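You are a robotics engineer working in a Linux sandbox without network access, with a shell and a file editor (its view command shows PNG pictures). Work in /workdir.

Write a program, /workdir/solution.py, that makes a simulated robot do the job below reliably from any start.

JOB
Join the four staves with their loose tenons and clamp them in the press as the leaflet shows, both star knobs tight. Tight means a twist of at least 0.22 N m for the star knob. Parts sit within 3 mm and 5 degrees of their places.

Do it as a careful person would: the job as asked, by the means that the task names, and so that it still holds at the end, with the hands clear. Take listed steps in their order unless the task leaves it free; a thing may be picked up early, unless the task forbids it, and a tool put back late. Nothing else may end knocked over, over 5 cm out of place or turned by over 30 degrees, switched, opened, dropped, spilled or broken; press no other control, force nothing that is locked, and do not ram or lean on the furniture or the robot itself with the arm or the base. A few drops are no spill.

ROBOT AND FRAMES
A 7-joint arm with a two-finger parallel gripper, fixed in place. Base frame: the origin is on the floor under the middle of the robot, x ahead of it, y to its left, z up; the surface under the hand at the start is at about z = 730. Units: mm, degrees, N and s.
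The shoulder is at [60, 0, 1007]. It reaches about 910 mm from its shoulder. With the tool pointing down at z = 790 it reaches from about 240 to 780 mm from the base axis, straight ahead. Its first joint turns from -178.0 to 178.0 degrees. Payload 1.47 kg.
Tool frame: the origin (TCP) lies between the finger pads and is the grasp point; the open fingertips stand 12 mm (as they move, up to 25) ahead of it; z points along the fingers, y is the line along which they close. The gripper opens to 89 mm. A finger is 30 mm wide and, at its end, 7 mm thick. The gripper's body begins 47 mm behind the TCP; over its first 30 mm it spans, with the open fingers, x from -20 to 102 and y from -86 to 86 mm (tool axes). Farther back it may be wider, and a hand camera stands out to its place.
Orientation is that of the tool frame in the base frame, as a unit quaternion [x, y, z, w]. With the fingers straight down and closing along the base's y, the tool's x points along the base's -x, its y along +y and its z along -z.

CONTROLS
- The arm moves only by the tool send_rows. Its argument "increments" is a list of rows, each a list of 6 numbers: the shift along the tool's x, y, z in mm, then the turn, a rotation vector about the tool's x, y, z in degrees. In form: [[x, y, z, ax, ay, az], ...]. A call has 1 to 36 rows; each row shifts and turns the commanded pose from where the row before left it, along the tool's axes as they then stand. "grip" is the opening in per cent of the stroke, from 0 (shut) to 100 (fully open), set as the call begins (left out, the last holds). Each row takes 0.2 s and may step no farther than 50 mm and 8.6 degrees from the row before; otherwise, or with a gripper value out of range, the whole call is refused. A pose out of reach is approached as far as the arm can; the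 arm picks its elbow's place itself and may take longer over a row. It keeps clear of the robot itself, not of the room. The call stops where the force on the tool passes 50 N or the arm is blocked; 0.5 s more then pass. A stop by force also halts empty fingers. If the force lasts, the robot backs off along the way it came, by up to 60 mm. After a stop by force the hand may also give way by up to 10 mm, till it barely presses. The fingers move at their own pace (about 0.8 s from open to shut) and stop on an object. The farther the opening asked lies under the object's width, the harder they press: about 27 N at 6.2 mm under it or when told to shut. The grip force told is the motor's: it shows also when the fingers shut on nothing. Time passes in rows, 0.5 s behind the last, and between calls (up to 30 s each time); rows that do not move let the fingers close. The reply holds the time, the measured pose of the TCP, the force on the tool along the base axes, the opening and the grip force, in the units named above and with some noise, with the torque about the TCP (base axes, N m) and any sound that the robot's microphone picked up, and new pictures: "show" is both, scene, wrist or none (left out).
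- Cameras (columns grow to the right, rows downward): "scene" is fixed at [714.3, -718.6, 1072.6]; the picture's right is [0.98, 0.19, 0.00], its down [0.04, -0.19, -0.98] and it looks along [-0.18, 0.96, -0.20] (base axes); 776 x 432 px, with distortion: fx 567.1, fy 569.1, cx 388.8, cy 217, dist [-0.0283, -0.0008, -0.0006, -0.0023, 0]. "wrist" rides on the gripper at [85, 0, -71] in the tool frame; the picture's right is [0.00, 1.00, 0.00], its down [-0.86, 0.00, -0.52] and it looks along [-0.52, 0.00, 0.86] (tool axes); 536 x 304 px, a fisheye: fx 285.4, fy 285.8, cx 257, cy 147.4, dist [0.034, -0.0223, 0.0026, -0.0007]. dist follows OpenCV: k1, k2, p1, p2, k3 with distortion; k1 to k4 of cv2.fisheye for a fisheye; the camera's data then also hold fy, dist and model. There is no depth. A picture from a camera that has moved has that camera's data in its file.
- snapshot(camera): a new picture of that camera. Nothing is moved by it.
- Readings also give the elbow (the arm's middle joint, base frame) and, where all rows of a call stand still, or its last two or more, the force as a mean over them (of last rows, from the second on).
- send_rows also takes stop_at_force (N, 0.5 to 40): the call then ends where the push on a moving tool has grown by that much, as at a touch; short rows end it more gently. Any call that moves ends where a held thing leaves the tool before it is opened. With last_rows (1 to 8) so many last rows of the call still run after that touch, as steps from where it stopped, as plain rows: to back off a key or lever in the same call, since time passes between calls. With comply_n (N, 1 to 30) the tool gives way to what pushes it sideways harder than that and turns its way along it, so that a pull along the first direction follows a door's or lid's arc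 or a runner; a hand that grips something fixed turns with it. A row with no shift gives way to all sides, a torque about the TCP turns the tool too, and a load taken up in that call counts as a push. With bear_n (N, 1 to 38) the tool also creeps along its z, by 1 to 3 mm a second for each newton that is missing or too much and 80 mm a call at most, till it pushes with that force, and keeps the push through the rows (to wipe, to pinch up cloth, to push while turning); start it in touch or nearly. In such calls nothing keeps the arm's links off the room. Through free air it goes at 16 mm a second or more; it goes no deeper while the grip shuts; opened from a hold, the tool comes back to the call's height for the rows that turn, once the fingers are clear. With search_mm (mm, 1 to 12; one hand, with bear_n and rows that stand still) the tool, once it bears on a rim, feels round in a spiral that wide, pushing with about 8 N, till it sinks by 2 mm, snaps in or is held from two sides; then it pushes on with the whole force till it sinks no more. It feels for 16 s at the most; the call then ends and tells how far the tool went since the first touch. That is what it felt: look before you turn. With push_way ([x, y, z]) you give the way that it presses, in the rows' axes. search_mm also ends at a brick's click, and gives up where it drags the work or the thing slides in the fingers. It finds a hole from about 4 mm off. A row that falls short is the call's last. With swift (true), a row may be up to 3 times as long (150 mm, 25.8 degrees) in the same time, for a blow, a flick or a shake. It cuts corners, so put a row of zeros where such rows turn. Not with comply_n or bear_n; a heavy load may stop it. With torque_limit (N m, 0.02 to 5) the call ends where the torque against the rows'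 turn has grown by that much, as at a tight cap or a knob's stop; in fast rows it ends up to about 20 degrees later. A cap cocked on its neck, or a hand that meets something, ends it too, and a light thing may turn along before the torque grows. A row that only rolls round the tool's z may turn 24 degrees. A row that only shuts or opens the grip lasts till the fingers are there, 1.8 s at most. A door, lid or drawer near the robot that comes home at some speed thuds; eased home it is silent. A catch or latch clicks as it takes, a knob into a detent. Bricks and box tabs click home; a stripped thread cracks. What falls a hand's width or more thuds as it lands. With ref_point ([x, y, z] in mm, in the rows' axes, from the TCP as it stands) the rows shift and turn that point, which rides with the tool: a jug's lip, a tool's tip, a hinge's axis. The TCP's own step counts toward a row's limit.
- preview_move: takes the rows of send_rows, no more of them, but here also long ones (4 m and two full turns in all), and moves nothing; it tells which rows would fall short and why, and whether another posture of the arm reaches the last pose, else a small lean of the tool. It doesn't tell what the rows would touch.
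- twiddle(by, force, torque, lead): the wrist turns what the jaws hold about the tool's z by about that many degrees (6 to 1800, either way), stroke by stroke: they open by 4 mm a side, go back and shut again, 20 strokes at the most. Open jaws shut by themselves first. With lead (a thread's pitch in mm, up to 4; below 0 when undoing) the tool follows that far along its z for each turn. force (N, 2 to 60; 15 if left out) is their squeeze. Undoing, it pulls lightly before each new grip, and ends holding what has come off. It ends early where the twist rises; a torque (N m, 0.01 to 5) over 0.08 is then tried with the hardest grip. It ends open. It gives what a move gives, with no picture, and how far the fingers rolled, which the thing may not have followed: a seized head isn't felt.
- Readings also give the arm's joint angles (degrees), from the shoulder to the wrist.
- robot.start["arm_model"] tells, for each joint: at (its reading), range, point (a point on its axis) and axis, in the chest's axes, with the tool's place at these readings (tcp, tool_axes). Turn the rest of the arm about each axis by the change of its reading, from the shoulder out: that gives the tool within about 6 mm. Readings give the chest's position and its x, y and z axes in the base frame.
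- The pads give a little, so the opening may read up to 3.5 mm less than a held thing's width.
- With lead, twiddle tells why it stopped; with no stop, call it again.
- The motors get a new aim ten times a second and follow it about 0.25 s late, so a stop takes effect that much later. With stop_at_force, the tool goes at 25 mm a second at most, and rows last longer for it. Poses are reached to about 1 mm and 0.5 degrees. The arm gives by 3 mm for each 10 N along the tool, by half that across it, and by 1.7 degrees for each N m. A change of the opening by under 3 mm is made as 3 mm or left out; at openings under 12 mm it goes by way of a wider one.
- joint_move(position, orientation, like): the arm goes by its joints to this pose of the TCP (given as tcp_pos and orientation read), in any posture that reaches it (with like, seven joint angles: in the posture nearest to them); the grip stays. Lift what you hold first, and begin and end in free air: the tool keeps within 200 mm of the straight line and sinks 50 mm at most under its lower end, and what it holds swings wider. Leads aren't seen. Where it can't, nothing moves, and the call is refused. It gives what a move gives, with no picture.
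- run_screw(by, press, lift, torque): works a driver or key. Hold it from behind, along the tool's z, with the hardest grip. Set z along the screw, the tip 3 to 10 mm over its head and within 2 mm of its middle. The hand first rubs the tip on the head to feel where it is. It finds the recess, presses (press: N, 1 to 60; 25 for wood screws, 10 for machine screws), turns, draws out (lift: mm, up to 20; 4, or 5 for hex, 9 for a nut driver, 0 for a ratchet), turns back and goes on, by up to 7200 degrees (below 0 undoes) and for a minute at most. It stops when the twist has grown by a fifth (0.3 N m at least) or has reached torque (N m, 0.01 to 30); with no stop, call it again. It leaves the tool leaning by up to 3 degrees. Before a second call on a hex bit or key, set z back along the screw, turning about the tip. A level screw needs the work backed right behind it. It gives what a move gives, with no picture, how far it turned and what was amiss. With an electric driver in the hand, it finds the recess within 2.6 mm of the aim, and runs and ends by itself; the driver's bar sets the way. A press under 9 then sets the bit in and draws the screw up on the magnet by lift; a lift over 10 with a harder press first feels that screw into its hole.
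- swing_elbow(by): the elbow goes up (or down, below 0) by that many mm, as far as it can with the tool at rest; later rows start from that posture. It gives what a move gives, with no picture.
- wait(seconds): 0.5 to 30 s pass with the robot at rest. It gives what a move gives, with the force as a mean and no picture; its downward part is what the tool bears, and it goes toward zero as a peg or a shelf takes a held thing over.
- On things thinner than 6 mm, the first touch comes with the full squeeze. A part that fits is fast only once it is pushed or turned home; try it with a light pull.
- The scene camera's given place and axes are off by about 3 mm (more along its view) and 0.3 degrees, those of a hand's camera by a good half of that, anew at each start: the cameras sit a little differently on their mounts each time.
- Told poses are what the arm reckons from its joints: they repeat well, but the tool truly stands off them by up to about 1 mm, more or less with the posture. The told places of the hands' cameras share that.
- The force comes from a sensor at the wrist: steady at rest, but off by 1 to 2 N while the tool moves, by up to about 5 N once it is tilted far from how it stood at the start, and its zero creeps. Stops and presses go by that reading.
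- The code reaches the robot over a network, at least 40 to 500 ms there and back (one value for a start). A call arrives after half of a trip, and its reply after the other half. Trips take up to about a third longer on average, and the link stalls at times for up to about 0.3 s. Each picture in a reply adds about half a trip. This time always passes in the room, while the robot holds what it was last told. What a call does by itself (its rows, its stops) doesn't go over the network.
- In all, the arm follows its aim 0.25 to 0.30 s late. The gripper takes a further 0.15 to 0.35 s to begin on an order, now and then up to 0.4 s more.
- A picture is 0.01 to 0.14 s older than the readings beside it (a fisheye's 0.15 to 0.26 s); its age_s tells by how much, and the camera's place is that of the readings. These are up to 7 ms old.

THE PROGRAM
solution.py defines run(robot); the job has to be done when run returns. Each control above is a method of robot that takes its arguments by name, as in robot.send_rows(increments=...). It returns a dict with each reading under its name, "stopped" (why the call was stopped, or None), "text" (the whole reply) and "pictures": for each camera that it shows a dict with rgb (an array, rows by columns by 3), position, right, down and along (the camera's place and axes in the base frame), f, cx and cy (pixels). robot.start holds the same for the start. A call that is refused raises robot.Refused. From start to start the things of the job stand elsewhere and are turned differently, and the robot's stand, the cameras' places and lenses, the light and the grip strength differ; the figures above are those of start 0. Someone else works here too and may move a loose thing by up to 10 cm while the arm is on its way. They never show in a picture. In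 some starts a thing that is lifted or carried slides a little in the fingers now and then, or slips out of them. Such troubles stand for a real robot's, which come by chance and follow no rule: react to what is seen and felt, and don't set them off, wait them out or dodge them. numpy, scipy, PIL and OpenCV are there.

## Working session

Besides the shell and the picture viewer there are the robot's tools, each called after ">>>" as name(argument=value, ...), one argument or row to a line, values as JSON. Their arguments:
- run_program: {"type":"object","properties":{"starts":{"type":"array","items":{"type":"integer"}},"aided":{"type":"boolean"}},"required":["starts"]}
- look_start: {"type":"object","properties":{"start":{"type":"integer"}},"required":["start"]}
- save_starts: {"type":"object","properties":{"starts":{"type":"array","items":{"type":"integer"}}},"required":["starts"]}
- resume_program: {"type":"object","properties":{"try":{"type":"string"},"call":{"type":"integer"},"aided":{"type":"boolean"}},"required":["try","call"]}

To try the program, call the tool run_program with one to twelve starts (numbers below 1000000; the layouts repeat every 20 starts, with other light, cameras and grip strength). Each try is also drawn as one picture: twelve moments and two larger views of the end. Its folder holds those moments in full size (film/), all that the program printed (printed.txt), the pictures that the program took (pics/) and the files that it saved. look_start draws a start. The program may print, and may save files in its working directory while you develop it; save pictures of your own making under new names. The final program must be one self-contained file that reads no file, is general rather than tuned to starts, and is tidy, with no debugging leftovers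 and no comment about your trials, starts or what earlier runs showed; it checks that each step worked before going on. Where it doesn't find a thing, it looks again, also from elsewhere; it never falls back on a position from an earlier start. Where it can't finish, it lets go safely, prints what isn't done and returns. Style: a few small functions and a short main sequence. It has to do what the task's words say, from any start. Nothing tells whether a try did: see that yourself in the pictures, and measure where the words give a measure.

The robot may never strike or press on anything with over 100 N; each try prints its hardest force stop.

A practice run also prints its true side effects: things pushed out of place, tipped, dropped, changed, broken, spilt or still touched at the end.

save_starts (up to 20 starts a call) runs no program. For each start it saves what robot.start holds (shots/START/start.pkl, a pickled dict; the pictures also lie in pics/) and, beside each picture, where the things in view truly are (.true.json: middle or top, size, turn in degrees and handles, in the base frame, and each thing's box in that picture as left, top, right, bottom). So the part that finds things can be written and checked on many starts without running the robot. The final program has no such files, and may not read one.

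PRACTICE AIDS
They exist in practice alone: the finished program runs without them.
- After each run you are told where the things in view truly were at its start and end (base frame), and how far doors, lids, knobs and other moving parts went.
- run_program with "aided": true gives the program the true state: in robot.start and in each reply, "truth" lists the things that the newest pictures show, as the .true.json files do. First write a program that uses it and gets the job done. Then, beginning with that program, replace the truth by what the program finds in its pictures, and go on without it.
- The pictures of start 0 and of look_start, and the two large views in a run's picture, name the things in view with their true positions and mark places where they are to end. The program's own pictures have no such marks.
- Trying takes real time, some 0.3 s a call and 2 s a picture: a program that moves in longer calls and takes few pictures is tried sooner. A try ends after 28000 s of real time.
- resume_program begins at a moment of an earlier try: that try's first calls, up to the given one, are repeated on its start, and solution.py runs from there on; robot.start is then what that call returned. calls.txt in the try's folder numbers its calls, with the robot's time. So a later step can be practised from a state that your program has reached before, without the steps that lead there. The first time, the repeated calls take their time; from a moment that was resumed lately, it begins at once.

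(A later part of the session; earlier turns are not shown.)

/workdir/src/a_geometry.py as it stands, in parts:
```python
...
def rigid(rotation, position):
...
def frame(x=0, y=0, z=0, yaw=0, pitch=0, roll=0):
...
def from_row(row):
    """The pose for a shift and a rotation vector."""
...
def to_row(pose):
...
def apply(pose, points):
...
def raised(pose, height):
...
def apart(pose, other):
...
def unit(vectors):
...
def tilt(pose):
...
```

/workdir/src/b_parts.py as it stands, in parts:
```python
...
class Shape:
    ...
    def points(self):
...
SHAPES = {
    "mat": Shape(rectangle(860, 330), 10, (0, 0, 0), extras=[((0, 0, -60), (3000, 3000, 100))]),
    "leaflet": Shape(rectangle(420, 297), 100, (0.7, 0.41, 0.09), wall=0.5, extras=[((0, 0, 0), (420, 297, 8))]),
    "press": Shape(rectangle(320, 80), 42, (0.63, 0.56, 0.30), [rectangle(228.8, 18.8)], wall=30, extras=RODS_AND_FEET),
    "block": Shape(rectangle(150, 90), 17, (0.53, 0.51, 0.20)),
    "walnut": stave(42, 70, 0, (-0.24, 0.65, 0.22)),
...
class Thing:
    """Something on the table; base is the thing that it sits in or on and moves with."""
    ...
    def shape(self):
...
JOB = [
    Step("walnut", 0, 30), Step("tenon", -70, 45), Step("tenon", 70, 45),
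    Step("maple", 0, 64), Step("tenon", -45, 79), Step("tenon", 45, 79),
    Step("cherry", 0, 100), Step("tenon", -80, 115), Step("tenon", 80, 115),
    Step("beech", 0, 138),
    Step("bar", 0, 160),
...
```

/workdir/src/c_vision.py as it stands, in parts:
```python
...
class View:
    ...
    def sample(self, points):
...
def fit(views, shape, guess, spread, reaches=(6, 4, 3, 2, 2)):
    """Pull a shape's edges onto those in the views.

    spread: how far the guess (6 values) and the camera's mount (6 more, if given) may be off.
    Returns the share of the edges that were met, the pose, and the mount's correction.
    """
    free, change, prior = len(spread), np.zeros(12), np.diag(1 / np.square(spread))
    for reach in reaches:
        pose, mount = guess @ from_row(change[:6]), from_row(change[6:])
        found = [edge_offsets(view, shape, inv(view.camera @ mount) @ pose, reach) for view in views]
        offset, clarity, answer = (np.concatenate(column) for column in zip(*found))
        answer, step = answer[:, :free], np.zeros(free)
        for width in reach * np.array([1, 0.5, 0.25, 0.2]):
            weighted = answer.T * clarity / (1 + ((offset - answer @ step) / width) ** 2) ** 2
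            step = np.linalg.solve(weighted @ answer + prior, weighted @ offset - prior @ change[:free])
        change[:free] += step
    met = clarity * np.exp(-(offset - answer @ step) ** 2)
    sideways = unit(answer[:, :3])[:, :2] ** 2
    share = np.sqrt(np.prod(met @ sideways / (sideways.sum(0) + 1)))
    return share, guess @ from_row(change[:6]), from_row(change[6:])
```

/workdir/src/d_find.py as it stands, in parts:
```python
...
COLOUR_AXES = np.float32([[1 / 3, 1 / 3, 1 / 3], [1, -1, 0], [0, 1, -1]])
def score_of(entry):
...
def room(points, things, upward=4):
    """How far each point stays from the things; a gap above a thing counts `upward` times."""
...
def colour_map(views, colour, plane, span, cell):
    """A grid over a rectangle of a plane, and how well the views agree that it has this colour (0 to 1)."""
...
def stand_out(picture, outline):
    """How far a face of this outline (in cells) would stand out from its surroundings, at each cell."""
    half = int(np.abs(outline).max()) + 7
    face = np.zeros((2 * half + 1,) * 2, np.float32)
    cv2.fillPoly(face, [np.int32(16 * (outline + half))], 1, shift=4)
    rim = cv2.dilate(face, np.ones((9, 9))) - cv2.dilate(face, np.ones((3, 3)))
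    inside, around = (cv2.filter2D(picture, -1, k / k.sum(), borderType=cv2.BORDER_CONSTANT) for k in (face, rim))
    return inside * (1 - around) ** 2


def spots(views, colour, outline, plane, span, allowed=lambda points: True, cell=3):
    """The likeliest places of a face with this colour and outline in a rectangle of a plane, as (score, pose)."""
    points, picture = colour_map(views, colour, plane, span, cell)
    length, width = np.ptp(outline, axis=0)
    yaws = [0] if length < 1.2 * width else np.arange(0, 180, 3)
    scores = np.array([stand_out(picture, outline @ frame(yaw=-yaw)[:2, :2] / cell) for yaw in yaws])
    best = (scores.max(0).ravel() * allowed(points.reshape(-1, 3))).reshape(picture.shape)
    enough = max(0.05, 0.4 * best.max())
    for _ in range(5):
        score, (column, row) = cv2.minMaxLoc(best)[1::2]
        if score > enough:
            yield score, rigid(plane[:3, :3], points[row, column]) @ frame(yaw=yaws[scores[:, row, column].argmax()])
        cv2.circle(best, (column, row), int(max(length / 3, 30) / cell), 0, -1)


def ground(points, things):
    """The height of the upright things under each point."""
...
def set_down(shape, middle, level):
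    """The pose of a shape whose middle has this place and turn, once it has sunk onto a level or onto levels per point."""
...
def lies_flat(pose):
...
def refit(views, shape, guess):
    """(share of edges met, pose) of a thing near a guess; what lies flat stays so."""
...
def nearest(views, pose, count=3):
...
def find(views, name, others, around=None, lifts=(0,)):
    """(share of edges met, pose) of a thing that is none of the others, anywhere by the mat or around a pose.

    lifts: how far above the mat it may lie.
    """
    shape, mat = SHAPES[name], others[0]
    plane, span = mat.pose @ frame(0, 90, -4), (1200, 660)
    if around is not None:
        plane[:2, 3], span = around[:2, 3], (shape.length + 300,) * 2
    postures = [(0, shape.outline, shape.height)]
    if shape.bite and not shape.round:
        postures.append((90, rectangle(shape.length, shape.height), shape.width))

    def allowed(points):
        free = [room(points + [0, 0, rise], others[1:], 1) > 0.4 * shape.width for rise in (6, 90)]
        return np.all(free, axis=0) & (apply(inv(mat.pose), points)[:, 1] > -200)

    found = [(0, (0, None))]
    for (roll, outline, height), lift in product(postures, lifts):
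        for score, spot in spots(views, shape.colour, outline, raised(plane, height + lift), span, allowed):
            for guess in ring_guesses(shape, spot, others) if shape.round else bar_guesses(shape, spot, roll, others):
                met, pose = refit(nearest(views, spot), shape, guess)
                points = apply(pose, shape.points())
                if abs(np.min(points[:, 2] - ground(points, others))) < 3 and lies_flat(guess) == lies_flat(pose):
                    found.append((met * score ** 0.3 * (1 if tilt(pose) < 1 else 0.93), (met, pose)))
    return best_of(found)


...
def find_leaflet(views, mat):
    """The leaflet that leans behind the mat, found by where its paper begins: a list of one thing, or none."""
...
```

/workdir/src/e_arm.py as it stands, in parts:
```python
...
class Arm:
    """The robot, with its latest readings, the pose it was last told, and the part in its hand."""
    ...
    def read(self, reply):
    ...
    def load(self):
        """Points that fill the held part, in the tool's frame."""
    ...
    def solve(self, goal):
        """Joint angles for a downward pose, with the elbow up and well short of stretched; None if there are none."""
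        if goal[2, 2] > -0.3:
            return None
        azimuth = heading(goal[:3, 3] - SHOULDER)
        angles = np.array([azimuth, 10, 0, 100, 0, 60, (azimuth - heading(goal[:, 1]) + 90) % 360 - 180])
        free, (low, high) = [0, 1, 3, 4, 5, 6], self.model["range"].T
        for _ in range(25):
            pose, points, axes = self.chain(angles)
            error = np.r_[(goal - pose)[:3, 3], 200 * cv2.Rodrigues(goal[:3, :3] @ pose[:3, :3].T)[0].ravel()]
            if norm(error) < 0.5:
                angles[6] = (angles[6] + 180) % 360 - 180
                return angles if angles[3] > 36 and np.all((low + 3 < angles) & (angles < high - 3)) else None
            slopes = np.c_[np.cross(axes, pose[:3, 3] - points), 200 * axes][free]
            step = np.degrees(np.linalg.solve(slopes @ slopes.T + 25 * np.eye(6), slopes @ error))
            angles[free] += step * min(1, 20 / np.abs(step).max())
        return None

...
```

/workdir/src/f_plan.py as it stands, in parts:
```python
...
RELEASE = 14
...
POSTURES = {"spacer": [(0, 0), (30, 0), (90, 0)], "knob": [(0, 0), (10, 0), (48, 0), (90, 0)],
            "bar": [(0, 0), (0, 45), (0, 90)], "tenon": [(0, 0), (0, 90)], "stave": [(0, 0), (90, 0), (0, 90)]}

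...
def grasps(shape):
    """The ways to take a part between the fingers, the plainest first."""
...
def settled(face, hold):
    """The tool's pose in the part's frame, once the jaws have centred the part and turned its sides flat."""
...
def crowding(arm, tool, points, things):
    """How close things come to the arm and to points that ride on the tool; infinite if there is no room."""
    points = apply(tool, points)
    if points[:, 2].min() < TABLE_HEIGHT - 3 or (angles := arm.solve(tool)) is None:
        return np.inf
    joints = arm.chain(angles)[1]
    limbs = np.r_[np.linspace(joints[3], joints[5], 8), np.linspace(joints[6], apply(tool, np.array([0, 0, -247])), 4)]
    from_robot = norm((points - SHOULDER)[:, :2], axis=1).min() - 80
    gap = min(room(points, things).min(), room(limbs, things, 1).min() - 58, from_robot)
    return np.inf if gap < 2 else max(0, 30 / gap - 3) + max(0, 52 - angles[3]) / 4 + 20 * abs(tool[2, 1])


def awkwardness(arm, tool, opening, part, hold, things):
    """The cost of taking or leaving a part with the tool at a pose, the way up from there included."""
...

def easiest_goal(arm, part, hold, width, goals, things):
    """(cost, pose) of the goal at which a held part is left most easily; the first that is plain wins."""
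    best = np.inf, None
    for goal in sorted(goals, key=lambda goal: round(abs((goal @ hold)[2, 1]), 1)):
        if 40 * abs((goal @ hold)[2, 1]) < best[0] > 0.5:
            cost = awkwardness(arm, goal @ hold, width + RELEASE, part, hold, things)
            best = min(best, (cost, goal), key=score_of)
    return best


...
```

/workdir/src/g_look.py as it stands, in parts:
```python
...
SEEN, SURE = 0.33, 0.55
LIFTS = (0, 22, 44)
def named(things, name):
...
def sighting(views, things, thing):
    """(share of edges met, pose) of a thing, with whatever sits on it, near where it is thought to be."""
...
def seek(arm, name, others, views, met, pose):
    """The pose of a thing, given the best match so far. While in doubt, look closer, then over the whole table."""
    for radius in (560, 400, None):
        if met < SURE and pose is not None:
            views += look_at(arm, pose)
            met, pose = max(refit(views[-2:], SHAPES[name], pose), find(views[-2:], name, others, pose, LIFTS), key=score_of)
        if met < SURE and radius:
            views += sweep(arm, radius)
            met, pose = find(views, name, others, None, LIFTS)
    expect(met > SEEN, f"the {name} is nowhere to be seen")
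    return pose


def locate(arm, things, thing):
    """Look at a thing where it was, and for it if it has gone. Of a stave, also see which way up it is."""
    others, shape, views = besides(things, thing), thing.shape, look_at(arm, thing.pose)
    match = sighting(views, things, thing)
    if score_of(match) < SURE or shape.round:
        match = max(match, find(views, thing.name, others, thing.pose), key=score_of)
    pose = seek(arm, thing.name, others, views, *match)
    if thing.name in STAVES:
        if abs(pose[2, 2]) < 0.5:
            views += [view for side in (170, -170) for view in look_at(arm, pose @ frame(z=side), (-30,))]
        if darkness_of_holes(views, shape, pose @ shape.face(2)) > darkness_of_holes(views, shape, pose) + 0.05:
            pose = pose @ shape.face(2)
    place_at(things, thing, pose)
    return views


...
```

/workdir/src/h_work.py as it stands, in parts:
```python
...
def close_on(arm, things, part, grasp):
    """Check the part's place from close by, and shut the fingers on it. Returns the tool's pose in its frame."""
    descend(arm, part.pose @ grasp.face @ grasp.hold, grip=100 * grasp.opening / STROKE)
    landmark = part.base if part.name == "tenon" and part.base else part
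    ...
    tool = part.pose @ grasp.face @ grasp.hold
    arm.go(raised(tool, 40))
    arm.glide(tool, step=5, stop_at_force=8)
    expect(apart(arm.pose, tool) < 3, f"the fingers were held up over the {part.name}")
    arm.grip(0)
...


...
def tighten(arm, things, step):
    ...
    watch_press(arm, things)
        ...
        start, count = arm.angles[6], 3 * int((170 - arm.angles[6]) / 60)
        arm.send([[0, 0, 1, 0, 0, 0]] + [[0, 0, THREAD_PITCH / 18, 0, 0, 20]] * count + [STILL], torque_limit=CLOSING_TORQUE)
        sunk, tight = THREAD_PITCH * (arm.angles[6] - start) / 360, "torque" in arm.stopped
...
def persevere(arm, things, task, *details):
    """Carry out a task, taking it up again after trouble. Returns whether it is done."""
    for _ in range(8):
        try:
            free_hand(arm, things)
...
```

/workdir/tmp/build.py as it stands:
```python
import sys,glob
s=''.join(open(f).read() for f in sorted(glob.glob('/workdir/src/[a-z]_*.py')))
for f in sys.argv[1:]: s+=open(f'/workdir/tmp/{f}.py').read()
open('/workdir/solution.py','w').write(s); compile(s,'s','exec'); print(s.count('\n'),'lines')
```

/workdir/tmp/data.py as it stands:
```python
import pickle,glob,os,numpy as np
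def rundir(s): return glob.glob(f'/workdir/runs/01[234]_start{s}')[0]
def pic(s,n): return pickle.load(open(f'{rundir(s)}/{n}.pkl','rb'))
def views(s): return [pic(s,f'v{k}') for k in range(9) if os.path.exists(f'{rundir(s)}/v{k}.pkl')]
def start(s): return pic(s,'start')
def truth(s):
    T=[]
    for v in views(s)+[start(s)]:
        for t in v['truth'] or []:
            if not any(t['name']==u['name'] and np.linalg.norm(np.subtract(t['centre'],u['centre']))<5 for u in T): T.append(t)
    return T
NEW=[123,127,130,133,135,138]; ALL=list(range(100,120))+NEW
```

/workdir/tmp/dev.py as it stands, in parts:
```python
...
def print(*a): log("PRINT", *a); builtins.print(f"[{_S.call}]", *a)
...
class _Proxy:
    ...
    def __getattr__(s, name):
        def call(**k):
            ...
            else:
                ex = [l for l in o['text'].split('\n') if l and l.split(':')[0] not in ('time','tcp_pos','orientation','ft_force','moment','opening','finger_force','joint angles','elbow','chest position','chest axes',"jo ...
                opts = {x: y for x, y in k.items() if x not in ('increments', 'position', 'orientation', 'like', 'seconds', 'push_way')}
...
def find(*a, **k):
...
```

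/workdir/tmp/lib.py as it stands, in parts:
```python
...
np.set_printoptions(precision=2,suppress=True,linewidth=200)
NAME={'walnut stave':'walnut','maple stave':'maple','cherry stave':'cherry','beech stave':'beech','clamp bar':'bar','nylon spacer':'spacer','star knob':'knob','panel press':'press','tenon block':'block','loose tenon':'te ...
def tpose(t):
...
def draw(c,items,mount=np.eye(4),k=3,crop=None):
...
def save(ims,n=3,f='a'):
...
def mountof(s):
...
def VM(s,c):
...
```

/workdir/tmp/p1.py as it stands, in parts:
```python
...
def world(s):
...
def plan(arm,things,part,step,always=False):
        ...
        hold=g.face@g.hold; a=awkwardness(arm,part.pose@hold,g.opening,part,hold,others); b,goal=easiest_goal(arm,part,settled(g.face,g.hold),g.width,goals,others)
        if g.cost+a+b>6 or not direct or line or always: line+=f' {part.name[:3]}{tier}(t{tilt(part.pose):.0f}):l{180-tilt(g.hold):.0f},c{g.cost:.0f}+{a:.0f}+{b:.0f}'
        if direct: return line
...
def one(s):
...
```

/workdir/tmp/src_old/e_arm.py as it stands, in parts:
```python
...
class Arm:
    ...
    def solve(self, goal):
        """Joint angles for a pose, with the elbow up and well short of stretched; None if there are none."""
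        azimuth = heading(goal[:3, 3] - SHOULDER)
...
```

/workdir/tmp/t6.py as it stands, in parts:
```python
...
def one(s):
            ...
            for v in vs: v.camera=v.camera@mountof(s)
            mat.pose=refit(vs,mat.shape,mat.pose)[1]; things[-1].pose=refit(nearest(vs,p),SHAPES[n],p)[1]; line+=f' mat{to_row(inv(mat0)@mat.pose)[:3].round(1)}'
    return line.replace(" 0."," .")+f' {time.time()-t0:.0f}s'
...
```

```bash
cd /workdir/tmp; cat > t9.py <<'E'
from p1 import *
print(one(119))
for s,n in ((138,'spacer'),(135,'knob'),(133,'knob'),(130,'spacer'),(123,'knob'),(127,'knob')):
    th=world(s); t=next(t for t in truth(s) if NAME.get(t['name'])==n and t['tilt']>10)
    for f in glob.glob(f'{rundir(s)}/{n}*a.pkl'):
        cs=[pic(s,os.path.basename(f)[:-5]+k) for k in 'ab']
        others=[x for x in th if x.name not in('tenon',n)]+[Thing(n,tpose(u)) for u in truth(s) if NAME.get(u['name'])==n and u['tilt']<10]
        m,p=find([VM(s,c) for c in cs],n,others,tpose(t),LIFTS)
        if p is not None: print(s,n,f[-7:],[c['tcp'].round() for c in cs],f'{m:.2f}',apply(p,np.array([0,0,-SHAPES[n].height/2]))-t['centre'],f'{tilt(p):.0f}/{t["tilt"]}')
E
OMP_NUM_THREADS=1 python t9.py
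```

```text
Traceback (most recent call last):
  File "/workdir/tmp/t9.py", line 2, in <module>
    print(one(119))
          ~~~^^^^^
  File "/workdir/tmp/p1.py", line 39, in one
    arm=mkarm(s); things=world(s); line=f'{s}'; t0=time.time(); press=named(things,'press')
                         ~~~~~^^^
  File "/workdir/tmp/p1.py", line 18, in world
    b=named(things,'block')
  File "<string>", line 763, in named
StopIteration
```

```bash
cd /workdir/tmp; sed -i '/print(one(119))/d' t9.py; OMP_NUM_THREADS=1 python t9.py | sed 's/array//g; s/  */ /g'
```

```text
138 spacer 11a.pkl [([ 503., -80., 1030.]), ([ 511., -4., 1030.])] 0.45 [-0.11 1.35 0.16] 42/90
138 spacer 12a.pkl [([ 671., 32., 1030.]), ([ 662., 108., 1030.])] 0.53 [0.28 1.1 1. ] 90/90
135 knob 14a.pkl [([ 551., 21., 1030.]), ([ 541., 97., 1030.])] 0.44 [-2.3 -2.8 -2.5] 0/39
135 knob 13a.pkl [([ 662., 110., 1030.]), ([ 643., 184., 1030.])] 0.59 [-1.71 -0.59 0.52] 41/39
133 knob 14a.pkl [([ 554., -14., 1030.]), ([ 550., 62., 1030.])] 0.51 [ 9.44 -1.7 5. ] 45/45
133 knob 13a.pkl [([ 305., 225., 1030.]), ([ 247., 275., 1030.])] 0.54 [-1.3 1.79 -0.91] 44/45
130 spacer 11a.pkl [([ 254., -282., 1029.]), ([ 312., -232., 1030.])] 0.76 [-0.81 -0.08 1.9 ] 39/38
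130 spacer 12a.pkl [([ 356., -535., 1030.]), ([ 420., -494., 1030.])] 0.84 [-1.32 -0.3 1.87] 39/38
123 knob 14a.pkl [([ 380., 90., 1030.]), ([ 352., 161., 1030.])] 0.67 [ 0.84 -0.61 -1. ] 43/44
123 knob 13a.pkl [([ 443., -57., 1030.]), ([ 447., 19., 1030.])] 0.69 [ 2.44 -2.23 1.42] 44/44
127 knob 14a.pkl [([ 337., -184., 1030.]), ([ 371., -116., 1030.])] 0.67 [ 1.48 -0.7 0.3 ] 47/45
127 knob 13a.pkl [([ 309., -246., 1030.]), ([ 358., -187., 1030.])] 0.68 [ 1.8 -0.3 -0.94] 46/45
```

```bash
cd /workdir/tmp; cat > t9.py <<'E'
from p1 import *
s,n=138,'spacer'; S=SHAPES[n]
th=world(s); t=next(t for t in truth(s) if NAME.get(t['name'])==n and t['tilt']>10)
others=[x for x in th if x.name not in('tenon',n)]
cs=[pic(s,'spacer'+k) for k in ('11a','11b','11c','11d0','11d1','12a','12b')]; vs=[VM(s,c) for c in cs]
m,p=find(vs[5:],n,others,tpose(t)); print(m,p.round(2)); m2,p2=find(vs[:2],n,others,tpose(t)); print(m2,p2.round(2))
for k in ([0],[1],[2],[3],[4],[5],[6],[0,1],[0,1,5,6],range(7)):
    w=[vs[i] for i in k]; print(list(k),[f'{r[0]:.2f}/{tilt(r[1]):.0f}' for r in (refit(w,S,p),refit(w,S,p2))],end=' ')
p=refit(vs,S,p)[1]
save([draw(c,[(S,q)],mountof(s),k=6,crop=190) for q in(p,p2) for c in cs],7)
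E
OMP_NUM_THREADS=1 python t9.py
```

```text
0.5294808708015663 [[ -0.     0.74  -0.67 503.92]
 [ -0.    -0.67  -0.74 -44.6 ]
 [ -1.     0.     0.   742.  ]
 [  0.     0.     0.     1.  ]]
0.44760423478315975 [[  0.52  -0.71   0.48 509.28]
 [  0.53   0.71   0.47 -38.31]
 [ -0.67   0.01   0.74 744.87]
 [  0.     0.     0.     1.  ]]
[0] ['0.08/90', '0.45/42'] [1] ['0.09/90', '0.43/42'] [2] ['0.17/90', '0.35/44'] [3] ['0.65/90', '0.36/46'] [4] ['0.65/90', '0.35/44'] [5] ['0.00/90', '0.00/42'] [6] ['0.53/90', '0.49/41'] [0, 1] ['0.12/90', '0.45/42'] [0, 1, 5, 6] ['0.56/90', '0.47/41'] [0, 1, 2, 3, 4, 5, 6] ['0.65/90', '0.40/42'] 
```

View /workdir/tmp/a.png

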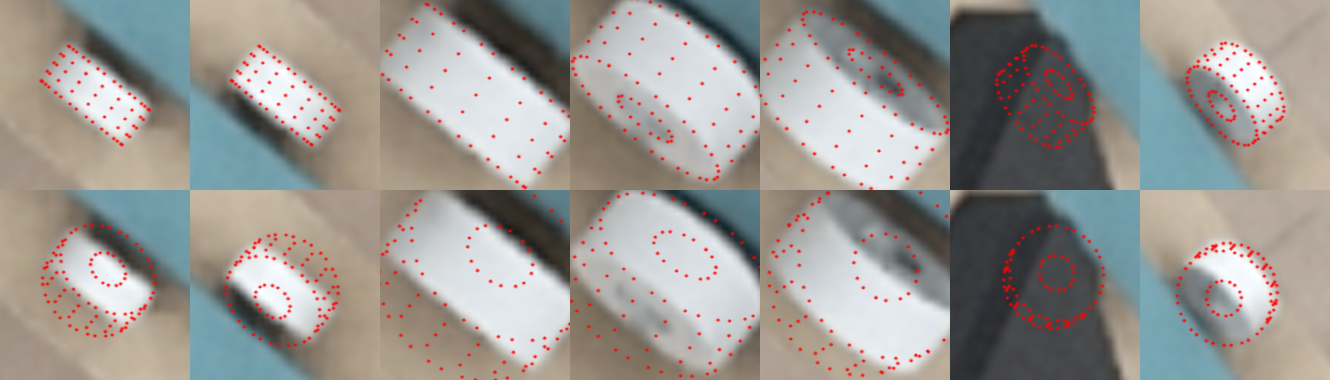

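```bash
cd /workdir; python - <<'E'
def sub(f,a,b):
    s=open(f).read(); assert s.count(a)==1,(f,a,s.count(a)); open(f,'w').write(s.replace(a,b))
sub('src/c_vision.py','''    sideways = unit(answer[:, :3])[:, :2] ** 2
    share = np.sqrt(np.prod(met @ sideways / (sideways.sum(0) + 1)))
''','''    level = np.delete(unit(answer[:, :3]) ** 2, np.abs(guess[2, :3]).argmax(), 1)
    share = np.sqrt(np.prod((met @ level + met.sum() / (2 * len(met) + 10)) / (level.sum(0) + 1)))
''')
sub('src/c_vision.py','Returns the share of the edges that were met, the pose, and the mount\'s correction.','Returns the share of the edges that were met, along both level axes, the pose, and the mount\'s correction.')
sub('tmp/t6.py',"mat.pose=refit(vs,mat.shape,mat.pose)[1]; things[-1].pose=refit(nearest(vs,p),SHAPES[n],p)[1]; line+=f' mat{to_row(inv(mat0)@mat.pose)[:3].round(1)}'","mat.pose[2,3]=740; mat.pose=refit(vs,mat.shape,mat.pose)[1]; p[2,3]=782; things[-1].pose=refit(nearest(vs,p),SHAPES[n],p)[1]")
E
cd tmp; OMP_NUM_THREADS=1 python t9.py | tail -1; OMP_NUM_THREADS=1 timeout 560 python t6.py 103 107 114 118 138 115 135 102 119 123 127 130 133 100 110 111
```

```text
[0] ['0.76/90', '0.74/90'] [1] ['0.85/90', '0.85/90'] [2] ['0.83/90', '0.83/90'] [3] ['0.72/90', '0.73/90'] [4] ['0.73/90', '0.73/90'] [5] ['0.00/90', '0.00/90'] [6] ['0.56/90', '0.56/90'] [0, 1] ['0.80/90', '0.80/90'] [0, 1, 5, 6] ['0.67/90', '0.67/90'] [0, 1, 2, 3, 4, 5, 6] ['0.72/90', '0.72/90'] 103 spa .79/12! DUP kno .71/2 TILT44/44 44s
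107 pre .53/1 spa .42/615! TILT44/0 kno .67/5! TILT46/45 45s
114 44s
118 spa .34/502! DUP TILT90/0 43s
138 spa .70/2 TILT90/90 41s
115 pre .51/5 kno .48/10! TILT0/39 40s
135 kno .44/12! TILT0/39 47s
102 spa .73/7! TILT44/0 spa .53/2 48s
119 spa .38/943! TILT90/0 46s
123 spa .74/11! DUP kno .69/2 TILT44/44 52s
127 kno .68/2 TILT48/45 50s
130 spa .81/1 TILT39/38 kno .56/9! TILT46/0 54s
133 kno .55/2 TILT47/45 49s
100 kno .55/8! TILT48/0 45s
110 spa .79/3 TILT36/38 kno .53/8! TILT40/0 48s
111 kno .56/10! TILT43/0 46s
```

```bash
cd /workdir/tmp; cat > t9.py <<'E'
from lib import *
ims=[]
for s,n in ((123,'spacer'),(107,'spacer'),(118,'spacer'),(119,'spacer'),(102,'spacer')):
    T=truth(s); cs=views(s); vs=[VM(s,c) for c in cs]; S=SHAPES[n]
    pr=tpose([t for t in T if t['name']=='panel press'][0]); pr=pr@frame(yaw=180*(pr[:2,1]@pr[:2,3]<0)); th=[Thing('mat',pr@frame(0,-50,-42)),Thing('press',pr)]
    th+=find_leaflet(vs,th[0])+[Thing(NAME[t['name']],tpose(t)) for t in T if NAME.get(t['name']) in('block','walnut','maple','cherry','bar','beech')]
    print(s,[t['centre'] for t in T if NAME.get(t['name'])==n],end=' ')
    for k in range(2):
        m,p=find(vs,n,th)
        if p is None: print('None',end=' '); continue
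        th.append(Thing(n,p)); print(f'{m:.2f}',apply(p,np.array([0,0,-5])).round(),f'{tilt(p):.0f}',end=' ')
    print()
    for t in [t for t in T if NAME.get(t['name'])==n]:
        p=tpose(t)
        if min(apart(p,x.pose) for x in th[-2:])>6 or s==102:
            for v in nearest(vs,p): ims.append(draw(cs[vs.index(v)],[(S,p)],mountof(s),k=4,crop=150))
save(ims,9)
E
OMP_NUM_THREADS=1 python t9.py
```

```text
123 [[277.0, -3.0, 735.0], [788.0, -37.0, 735.0]] 0.74 [790. -38. 735.] 0 0.68 [279.  -5. 735.] 0 
107 [[404.0, -130.0, 745.0], [687.0, 15.0, 735.0]] 0.59 [ 405. -129.  745.] 0 0.44 [480. 727. 735.] 0 
118 [[507.0, -42.0, 741.0], [814.0, 87.0, 745.0]] 0.77 [812.  88. 745.] 0 0.30 [567. 717. 739.] 43 
119 [[894.0, 210.0, 735.0], [651.0, -123.0, 735.0]] 0.64 [ 650. -123.  735.] 0 0.35 [325. 726. 739.] 46 
102 [[629.0, 315.0, 745.0], [688.0, -4.0, 745.0]] 0.74 [630. 315. 751.] 43 0.53 [689.  -5. 745.] 0 
```

View /workdir/tmp/a.png

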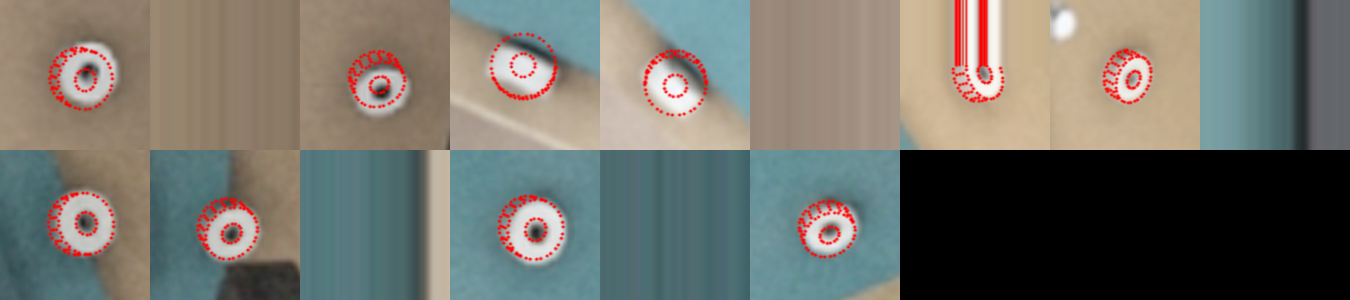

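```bash
cd /workdir/tmp; cat > t9.py <<'E'
from lib import *
for s,n in ((107,'spacer'),(118,'spacer'),(119,'spacer'),(102,'spacer'),(100,'spacer'),(135,'knob'),(100,'knob'),(130,'knob')):
    T=truth(s); cs=views(s); vs=[VM(s,c) for c in cs]; S=SHAPES[n]
    pr=tpose([t for t in T if t['name']=='panel press'][0]); pr=pr@frame(yaw=180*(pr[:2,1]@pr[:2,3]<0)); mat=pr@frame(0,-50,-42)
    plane=raised(mat@frame(0,90,-4),S.height); pts,pic_=colour_map(vs,S.colour,plane,(1200,660),3); sc=stand_out(pic_,S.outline/3)
    line=f'{s} {n} max {sc.max():.2f}'
    for t in [t for t in T if NAME.get(t['name'])==n]:
        near=norm(pts[...,:2]-t['centre'][:2],axis=2)<10
        cols=[np.log(v.sample(apply(inv(v.camera),np.array([[t['centre']]])+[8,0,S.height/2]))[0,0])@COLOUR_AXES.T for v in vs]
        line+=f" | {sc[near].max():.2f} "+' '.join(str(c) for c in cols if np.isfinite(c).all())
    print(line.replace('0.','.').replace('  ',' '))
E
OMP_NUM_THREADS=1 python t9.py
```

```text
107 spacer max .51 | .45 [.81 .33 .04] [.93 .37 .06] [.77 .39 .07] [.72 .4 .06] [.73 .41 .08] | .25 [.74 .39 .06] [.49 .36 .08] [.45 .38 .08]
118 spacer max .64 | .28 [.29 .45 .16] [.12 .4 .13] [.09 .44 .12] [-.63 .32 .06] | .42 [.55 .39 .06]
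119 spacer max .55 | .41 [.61 .4 .08] [.49 .41 .08] | .43 [.76 .39 .06] [.59 .39 .04] [.64 .38 .04]
102 spacer max .58 | .50 [.75 .42 .09] [.7 .4 .07] | .48 [.84 .36 .04] [.75 .42 .06]
100 spacer max .58 | .47 [.91 .39 .02] [.85 .38 .02] [.69 .42 .04] | .37 [.9 .37 . ] [.86 .37 .01] [.73 .41 .02]
135 knob max .48 | .28 [-.78 .41 .02] | .48 [-.35 .36 .01] [-.5  .39 .01] [-.68 .37 .01]
100 knob max .53 | .53 [-.51 .36 -. ] [-.5  .37 .01] [-.65 .42 .01] | .23 [-.74 .37 .02] [-.91 .38 .02]
130 knob max .51 | .51 [-.46 .36 .01] | .38 [-.84 .38 .02]
```

```bash
cd /workdir/tmp; cat > t9.py <<'E'
from lib import *
for s,n in ((107,'spacer'),(118,'spacer'),(119,'spacer'),(138,'spacer'),(127,'spacer'),(135,'knob')):
    T=truth(s); cs=views(s); vs=[VM(s,c) for c in cs]; S=SHAPES[n]
    pr=tpose([t for t in T if t['name']=='panel press'][0]); pr=pr@frame(yaw=180*(pr[:2,1]@pr[:2,3]<0)); mat=pr@frame(0,-50,-42); th=[Thing('mat',mat),Thing('press',pr)]
    L=find_leaflet(vs,th[0]); th+=L+[Thing(NAME[t['name']],tpose(t)) for t in T if NAME.get(t['name']) in('block','walnut','maple','cherry','bar','beech')]
    def allowed(points):
        free = [room(points + [0, 0, rise], th[1:], 1) > 0.4 * S.width for rise in (6, 90)]
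        return np.all(free, axis=0) & (apply(inv(mat), points)[:, 1] > -200)
    print(s,'leaf foot',[(inv(mat)@l.pose@frame(y=-148.5))[:3,3].round() for l in L],[(round(sc,2),*(inv(mat)@p)[:2,3].round().astype(int).tolist()) for sc,p in spots(vs,S.colour,S.outline,raised(mat@frame(0,90,-4),S.height),(1200,660),allowed)])
E
OMP_NUM_THREADS=1 python t9.py | sed 's/array//g; s/  */ /g'
```

```text
107 leaf foot [([-268., 194., -4.])] [(0.45, 270, 0), (0.42, -531, 402), (0.41, -198, 405), (0.38, -309, 408), (0.34, -75, 186)]
118 leaf foot [([-292., 181., -12.])] [(0.43, -219, 405), (0.42, 405, 132), (0.37, -318, 405), (0.36, -84, 405), (0.36, -537, 405)]
119 leaf foot [([-246., 193., -11.])] [(0.43, 384, -183), (0.42, -441, 189), (0.42, -75, 405), (0.41, -450, 408), (0.41, -591, 0)]
138 leaf foot [([-294., 184., -7.])] [(0.45, 405, 135), (0.42, -585, 45), (0.35, -216, 405), (0.3, -330, 408), (0.29, 279, -174)]
127 leaf foot [([-271., 194., 1.])] [(0.5, 270, 0), (0.41, 126, 279), (0.38, -588, 153), (0.34, -561, 138), (0.31, -75, 183)]
135 leaf foot [([-278., 198., -8.])] [(0.48, 282, -126), (0.28, 396, 171)]
```

```bash
cd /workdir; python - <<'E'
def sub(f,a,b):
    s=open(f).read(); assert s.count(a)==1,(f,a,s.count(a)); open(f,'w').write(s.replace(a,b))
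d='src/d_find.py'
sub(d,'k / k.sum(), borderType=cv2.BORDER_CONSTANT) for k in (face, rim))','k / k.sum()) for k in (face, rim))')
sub(d,'''    for _ in range(5):
        score, (column''','''    for _ in range(8):
        score, (column''')
sub(d,'''                if abs(np.min(points[:, 2] - ground(points, others))) < 3 and lies_flat(guess) == lies_flat(pose):
                    found.append((met * score ** 0.3 * (1 if tilt(pose) < 1 else 0.93), (met, pose)))''','''                rests = abs(np.min(points[:, 2] - ground(points, others))) < 3 and lies_flat(guess) == lies_flat(pose)
                if rests and allowed(points.mean(0)[None])[0]:
                    found.append((met * score ** 0.3 * (1 if lies_flat(pose) else 0.9), (met, pose)))''')
sub(d,'''        free = [room(points + [0, 0, rise], others[1:], 1) > 0.4 * shape.width for rise in (6, 90)]''','''        free = [room(points + [0, 0, rise], others[1:], 1) > 0.4 * shape.width for rise in (6, 90)]''')
sub('src/g_look.py','''    match = sighting(views, things, thing)
    if score_of(match) < SURE or shape.round:
''','''    match = (0, None) if shape.round else sighting(views, things, thing)
    if score_of(match) < SURE:
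''')
sub('src/g_look.py','''            met, pose = max(refit(views[-2:], SHAPES[name], pose), find(views[-2:], name, others, pose, LIFTS), key=score_of)''','''            met, pose = find(views[-2:], name, others, pose, LIFTS)''')
E
cd tmp; OMP_NUM_THREADS=1 timeout 575 python t6.py 103 107 114 118 138 115 135 102 119 123 127 130 133 100 110 111
```

```text
103 spa .79/12! DUP kno .71/2 TILT44/44 56s
107 pre .53/1 spa .49/347! TILT90/0 kno .67/5! TILT46/45 52s
114 52s
118 spa .41/936! TILT44/90 47s
138 spa .70/2 TILT90/90 47s
115 pre .51/5 kno .48/10! TILT0/39 53s
135 kno .44/12! TILT0/39 50s
102 spa .53/2 51s
119 51s
123 spa .74/11! DUP kno .69/2 TILT44/44 52s
127 kno .68/2 TILT48/45 52s
130 spa .81/1 TILT39/38 kno .51/8! 46s
133 kno .55/2 TILT47/45 52s
100 kno .55/8! TILT48/0 47s
110 spa .79/3 TILT36/38 kno .48/8! 51s
111 kno .56/10! TILT43/0 48s
```

```bash
cd /workdir; python - <<'E'
def sub(f,a,b):
    s=open(f).read(); assert s.count(a)==1,(f,a,s.count(a)); open(f,'w').write(s.replace(a,b))
d='src/d_find.py'
sub(d,'''        return np.all(free, axis=0) & (apply''','''        free += [norm((points - twin.pose[:3, 3])[:, :2], axis=1) > shape.width for twin in others if twin.name == name]
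        return np.all(free, axis=0) & (apply''')
E
cd tmp; cat > mock.py <<'E'
import lib,p1
from p1 import *
import random
class Mock:
    class Refused(Exception): pass
    def __init__(s,n): s.start=pickle.load(open(f'/workdir/shots/{n%20}/start.pkl','rb')); s.pose=rigid(Rotation.from_quat(s.start['orientation']).as_matrix(),s.start['tcp_pos']); s.op=89; s.n=0; s.w=0; s.turn=0
    def reply(s,stop=None):
        s.n+=1; a=s.arm.solve(s.pose)
        if a is None: print('unreachable',s.pose[:3,3]); a=s.arm.angles
        return dict(orientation=Rotation.from_matrix(s.pose[:3,:3]).as_quat(),tcp_pos=s.pose[:3,3],opening=s.op,finger_force=27*(s.g==0),stopped=stop,**{'joint angles':a})
    g=100
    def wait(s,seconds): return s.reply()
    def joint_move(s,position,orientation,like): s.pose=rigid(Rotation.from_quat(orientation).as_matrix(),position); return s.reply()
    def send_rows(s,increments,grip=None,**k):
        assert len(increments)<=36,len(increments)
        if grip is not None: s.g=grip; s.op=max(grip*.89,s.w if grip==0 else 0)
        for r in increments:
            assert norm(r[:3])<=50 and (norm(r[3:])<=8.6 or r[3:5]==[0,0]),r
            s.pose=s.pose@from_row(np.array(r,float))
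            if 'torque_limit' in k:
                s.turn+=r[5]
                if s.turn>2300: s.turn=0; return s.reply('torque grew')
        if k.get('stop_at_force') and s.arm.part:
            s.pose=raised(s.pose,4 if random.random()<.9 else 18); return s.reply('force')
        if 'bear_n' in k and random.random()<.5: s.pose=raised(s.pose,-14); return s.reply('sank')
        return s.reply()
n=int(sys.argv[1]); things=world(n); r=Mock(n); arm=r.arm=Arm(r)
class VV: camera=np.eye(4); shows_mat=True
Arm.look=lambda s:VV
lib.refit=lambda v,s,g:(.8,g); lib.find=lambda v,n,o,a=None,l=0:(.8,a); lib.fills_hole=lambda v,p:True; lib.darkness_of_holes=lambda *a:0
c0=lib.close_on
def c(arm,things,part,grasp): r.w=grasp.width; return c0(arm,things,part,grasp)
lib.close_on=c
if len(sys.argv)>2:
    m=named(things,'maple'); m.pose=set_down(m.shape,m.pose@frame(roll=float(sys.argv[2])),740)
    t=things[-1]; t.base=None; t.pose=set_down(t.shape,things[0].pose@frame(150,-60,yaw=40,roll=90),740)
    b=named(things,'bar'); b.pose=set_down(b.shape,b.pose@frame(roll=90),740)
e0=lib.easiest_grasp
def e(arm,part,*a):
    t0=time.time(); g=e0(arm,part,*a)
    if not g or g.cost>3: print('  ',part.name,f't{tilt(part.pose):.0f}',g and f'lean {180-tilt(g.hold):.0f} cost {g.cost:.0f} w{g.width}',f'{time.time()-t0:.1f}s')
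    return g
lib.easiest_grasp=e
for task in [*((assemble,s) for s in JOB),*((tighten,s) for s in JOB[-2:])]:
    if not persevere(arm,things,*task): print('FAILED',task)
print(r.n,'calls')
E
OMP_NUM_THREADS=1 timeout 280 python mock.py 133; OMP_NUM_THREADS=1 timeout 280 python mock.py 112 90
```

```text
the cherry did not go in
   knob t45 None 6.7s
   knob t45 lean 65 cost 20 w37.0 4.6s
363 calls
```

```bash
cd /workdir; python - <<'E'
s=open('src/f_plan.py').read()
s=s[:s.index('def easiest_goal')]+'''def downward(poses, hold):
    """Those of a part's poses at which the tool points down, and its jaws close about level."""
    slopes = np.reshape(poses, (-1, 4, 4))[:, 2] @ hold
    return [poses[index] for index in np.argsort(np.abs(slopes[:, 1]).round(1), kind="stable")
            if slopes[index, 2] < -0.3 and abs(slopes[index, 1]) < 0.75]


def easiest_goal(arm, part, hold, width, goals, things):
    """(cost, pose) of the goal at which a held part is left most easily; the first that is plain wins."""
    best = np.inf, None
    for goal in downward(goals, hold)[:40]:
        best = min(best, (awkwardness(arm, goal @ hold, width + RELEASE, part, hold, things), goal), key=score_of)
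        if score_of(best) < 0.5 + 40 * abs((goal @ hold)[2, 1]):
            break
    return best


def easiest_grasp(arm, part, goals, things, limit=np.inf):
    """The grasp with which a part is best taken and brought to one of the goals; None if none costs less than the limit."""
    best = None
    for grasp in grasps(part.shape):
        hold, held = grasp.face @ grasp.hold, settled(grasp.face, grasp.hold)
        if grasp.cost < limit and downward([part.pose], hold) and downward(goals, held):
            cost = grasp.cost + awkwardness(arm, part.pose @ hold, grasp.opening, part, hold, things)
            if cost < limit:
                cost += score_of(easiest_goal(arm, part, held, grasp.width, goals, things))
            if cost < limit:
                limit, best = cost, grasp
    return best
'''
open('src/f_plan.py','w').write(s)
s=open('src/e_arm.py').read()
s=s.replace('''        if goal[2, 2] > -0.3:
            return None
''','').replace('for a downward pose','for a pose'); open('src/e_arm.py','w').write(s)
E
cd tmp; OMP_NUM_THREADS=1 timeout 280 python -u mock.py 112 90 &  OMP_NUM_THREADS=1 timeout 280 python -u mock.py 104 180 > /tmp/m2; wait; cat /tmp/m2
```

```text
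   tenon t90 None 0.5s
   tenon t90 None 0.4s
   tenon t90 lean 0 cost 4 w20.0 2.1s
   tenon t90 lean 62 cost 27 w20.0 2.5s
   maple t90 None 0.1s
   maple t90 None 0.1s
   maple t90 lean 24 cost 6 w34.0 0.3s
   maple t90 lean 25 cost 14 w18.0 0.3s
   bar t90 None 0.1s
   bar t90 None 0.0s
   tenon t90 None 0.5s
   tenon t90 None 0.5s
   tenon t90 lean 0 cost 4 w20.0 5.6s
   tenon t90 None 2.2s
   tenon t90 lean 45 cost 22 w20.0 3.0s
   maple t180 None 0.1s
   maple t180 None 0.1s
   maple t180 lean 24 cost 6 w18.0 0.2s
   maple t90 lean 24 cost 6 w18.0 0.2s
   bar t90 None 0.1s
   bar t90 None 0.0s
```

```bash
cd /workdir; python - <<'E'
s=open('src/f_plan.py').read()
s=s[:s.index('def downward')]+'''def slants(poses, hold):
    """For each pose of a part, the cost of the tool's slant: it should point down, with its jaws closing level."""
    _, across, down, _ = (np.reshape(poses, (-1, 4, 4))[:, 2] @ hold).T
    lean = np.degrees(np.arccos(np.clip(-down, -1, 1)))
    return np.where((lean < 72) & (np.abs(across) < 0.7), 40 * np.abs(across) + np.maximum(lean - 45, 0), np.inf).round()


def easiest_goal(arm, part, hold, width, goals, things):
    """(cost, pose) of the goal at which a held part is left most easily."""
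    best = np.inf, None
    for slant, goal in sorted(zip(slants(goals, hold), goals), key=score_of)[:30]:
        if slant + 0.5 < score_of(best):
            best = min(best, (slant + awkwardness(arm, goal @ hold, width + RELEASE, part, hold, things), goal), key=score_of)
    return best


def easiest_grasp(arm, part, goals, things, limit=120):
    """The grasp with which a part is best taken and brought to one of the goals; None if none costs less than the limit."""
    best = None
    for grasp in grasps(part.shape):
        hold, held = grasp.face @ grasp.hold, settled(grasp.face, grasp.hold)
        cost, least_more = grasp.cost + slants(part.pose, hold)[0], slants(goals, held).min(initial=np.inf)
        if cost + least_more < limit:
            cost += awkwardness(arm, part.pose @ hold, grasp.opening, part, hold, things)
        if cost + least_more < limit:
            cost += score_of(easiest_goal(arm, part, held, grasp.width, goals, things))
            if cost < limit:
                limit, best = cost, grasp
    return best
'''
s=s.replace(" + 20 * abs(tool[2, 1])","").replace('(0, 45), (0, 90)','(0, 51), (0, 90)')
open('src/f_plan.py','w').write(s)
E
cd tmp; OMP_NUM_THREADS=1 timeout 280 python -u mock.py 112 90 &  OMP_NUM_THREADS=1 timeout 280 python -u mock.py 104 180 > /tmp/m2; wait; cat /tmp/m2
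```

```text
   tenon t90 None 0.3s
   tenon t90 None 0.5s
   tenon t90 lean 0 cost 4 w20.0 3.0s
   tenon t90 None 2.3s
   tenon t90 lean 45 cost 22 w20.0 2.5s
   maple t90 None 0.1s
   maple t90 None 0.1s
   maple t90 lean 45 cost 11 w34.0 0.5s
   maple t90 lean 25 cost 14 w18.0 1.8s
   bar t90 None 0.2s
   bar t90 None 0.1s
   bar t51 None 0.2s
   bar t51 None 1.0s
   bar t51 None 0.3s
   bar t51 None 1.2s
   bar t51 None 0.3s
   bar t51 None 1.2s
   bar t51 None 0.3s
   bar t51 None 1.1s
the bar does not come to lie handily
   bar t51 None 0.3s
   bar t51 None 1.1s
   bar t51 None 0.3s
   bar t51 None 1.1s
   bar t51 None 0.3s
   bar t51 None 1.2s
   bar t51 None 0.3s
   bar t51 None 1.2s
   bar t51 None 0.3s
   bar t51 None 1.3s
the bar does not come to lie handily
   bar t51 None 0.3s
   bar t51 None 1.3s
   bar t51 None 0.3s
   bar t51 None 1.2s
   bar t51 None 0.3s
   bar t51 None 1.2s
   bar t51 None 0.2s
   bar t51 None 1.0s
   bar t51 None 0.2s
   bar t51 None 0.7s
the bar does not come to lie handily
   bar t51 None 0.2s
   bar t51 None 0.7s
   bar t51 None 0.2s
   bar t51 None 0.8s
   bar t51 None 0.2s
   bar t51 None 0.9s
   bar t51 None 0.2s
   bar t51 None 1.0s
   bar t51 None 0.2s
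   bar t51 None 0.8s
the bar does not come to lie handily
   bar t51 None 0.3s
   bar t51 None 1.3s
   bar t51 None 0.3s
   bar t51 None 1.3s
   bar t51 None 0.3s
   bar t51 None 1.2s
   bar t51 None 0.3s
   bar t51 None 1.2s
   bar t51 None 0.3s
   bar t51 None 1.2s
the bar does not come to lie handily
   bar t51 None 0.3s
   bar t51 None 1.2s
   bar t51 None 0.3s
   bar t51 None 1.0s
   bar t51 None 0.3s
   bar t51 None 0.9s
   bar t51 None 0.2s
   bar t51 None 1.1s
   bar t51 None 0.3s
   bar t51 None 1.1s
the bar does not come to lie handily
   bar t51 None 0.3s
   bar t51 None 1.1s
   bar t51 None 0.2s
   bar t51 None 0.9s
   bar t51 None 0.2s
   bar t51 None 1.1s
   bar t51 None 0.3s
   bar t51 None 1.1s
   bar t51 None 0.3s
   bar t51 None 1.1s
the bar does not come to lie handily
   bar t51 None 0.3s
   bar t51 None 1.3s
   bar t51 None 0.3s
   bar t51 None 1.1s
   bar t51 None 0.3s
   bar t51 None 0.8s
   bar t51 None 0.2s
   bar t51 None 0.9s
   bar t51 None 0.3s
   bar t51 None 1.0s
the bar does not come to lie handily
FAILED (<function assemble at 0x7fc92bf3f6a0>, Step(part='bar', x=0, z=160))
969 calls
the walnut did not go in
   tenon t90 None 0.4s
   tenon t90 None 0.4s
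   tenon t90 lean 0 cost 4 w20.0 4.4s
   tenon t90 None 2.3s
   tenon t90 lean 45 cost 22 w20.0 3.7s
   maple t180 None 0.1s
   maple t180 None 0.1s
   maple t180 lean 45 cost 11 w18.0 0.5s
   maple t90 lean 24 cost 6 w18.0 1.8s
the tenon did not go in
   bar t90 None 0.1s
   bar t90 None 0.1s
   bar t51 None 0.3s
   bar t51 None 1.2s
   bar t51 None 0.2s
   bar t51 None 1.1s
   bar t51 None 0.3s
   bar t51 None 1.3s
   bar t51 None 0.3s
   bar t51 None 1.3s
the bar does not come to lie handily
   bar t51 None 0.3s
   bar t51 None 1.1s
   bar t51 None 0.3s
   bar t51 None 1.4s
   bar t51 None 0.3s
   bar t51 None 1.2s
   bar t51 None 0.3s
   bar t51 None 1.2s
   bar t51 None 0.3s
   bar t51 None 0.9s
the bar does not come to lie handily
   bar t51 None 0.2s
   bar t51 None 0.8s
   bar t51 None 0.2s
   bar t51 None 0.7s
   bar t51 None 0.2s
   bar t51 None 0.7s
   bar t51 None 0.2s
   bar t51 None 0.8s
   bar t51 None 0.2s
   bar t51 None 0.8s
the bar does not come to lie handily
   bar t51 None 0.2s
   bar t51 None 0.8s
   bar t51 None 0.2s
   bar t51 None 1.1s
   bar t51 None 0.2s
   bar t51 None 0.9s
   bar t51 None 0.3s
   bar t51 None 1.2s
   bar t51 None 0.3s
   bar t51 None 1.1s
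the bar does not come to lie handily
   bar t51 None 0.3s
   bar t51 None 1.2s
   bar t51 None 0.3s
   bar t51 None 1.2s
   bar t51 None 0.3s
   bar t51 None 1.2s
   bar t51 None 0.3s
   bar t51 None 1.2s
   bar t51 None 0.2s
   bar t51 None 1.2s
the bar does not come to lie handily
   bar t51 None 0.3s
   bar t51 None 1.2s
   bar t51 None 0.2s
   bar t51 None 1.1s
   bar t51 None 0.3s
   bar t51 None 1.1s
   bar t51 None 0.2s
   bar t51 None 0.8s
   bar t51 None 0.2s
   bar t51 None 1.0s
the bar does not come to lie handily
   bar t51 None 0.2s
   bar t51 None 0.8s
   bar t51 None 0.2s
   bar t51 None 0.9s
   bar t51 None 0.2s
   bar t51 None 1.0s
   bar t51 None 0.2s
   bar t51 None 1.1s
   bar t51 None 0.3s
   bar t51 None 1.3s
the bar does not come to lie handily
   bar t51 None 0.3s
   bar t51 None 1.1s
   bar t51 None 0.3s
   bar t51 None 1.3s
   bar t51 None 0.2s
   bar t51 None 1.2s
   bar t51 None 0.2s
   bar t51 None 1.2s
   bar t51 None 0.3s
   bar t51 None 1.4s
the bar does not come to lie handily
FAILED (<function assemble at 0x7fb67a5db6a0>, Step(part='bar', x=0, z=160))
1012 calls
```

```bash
cd /workdir; python tmp/build.py dev; cp solution.py tmp/sol_016.py
```

```text
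1176 lines
```

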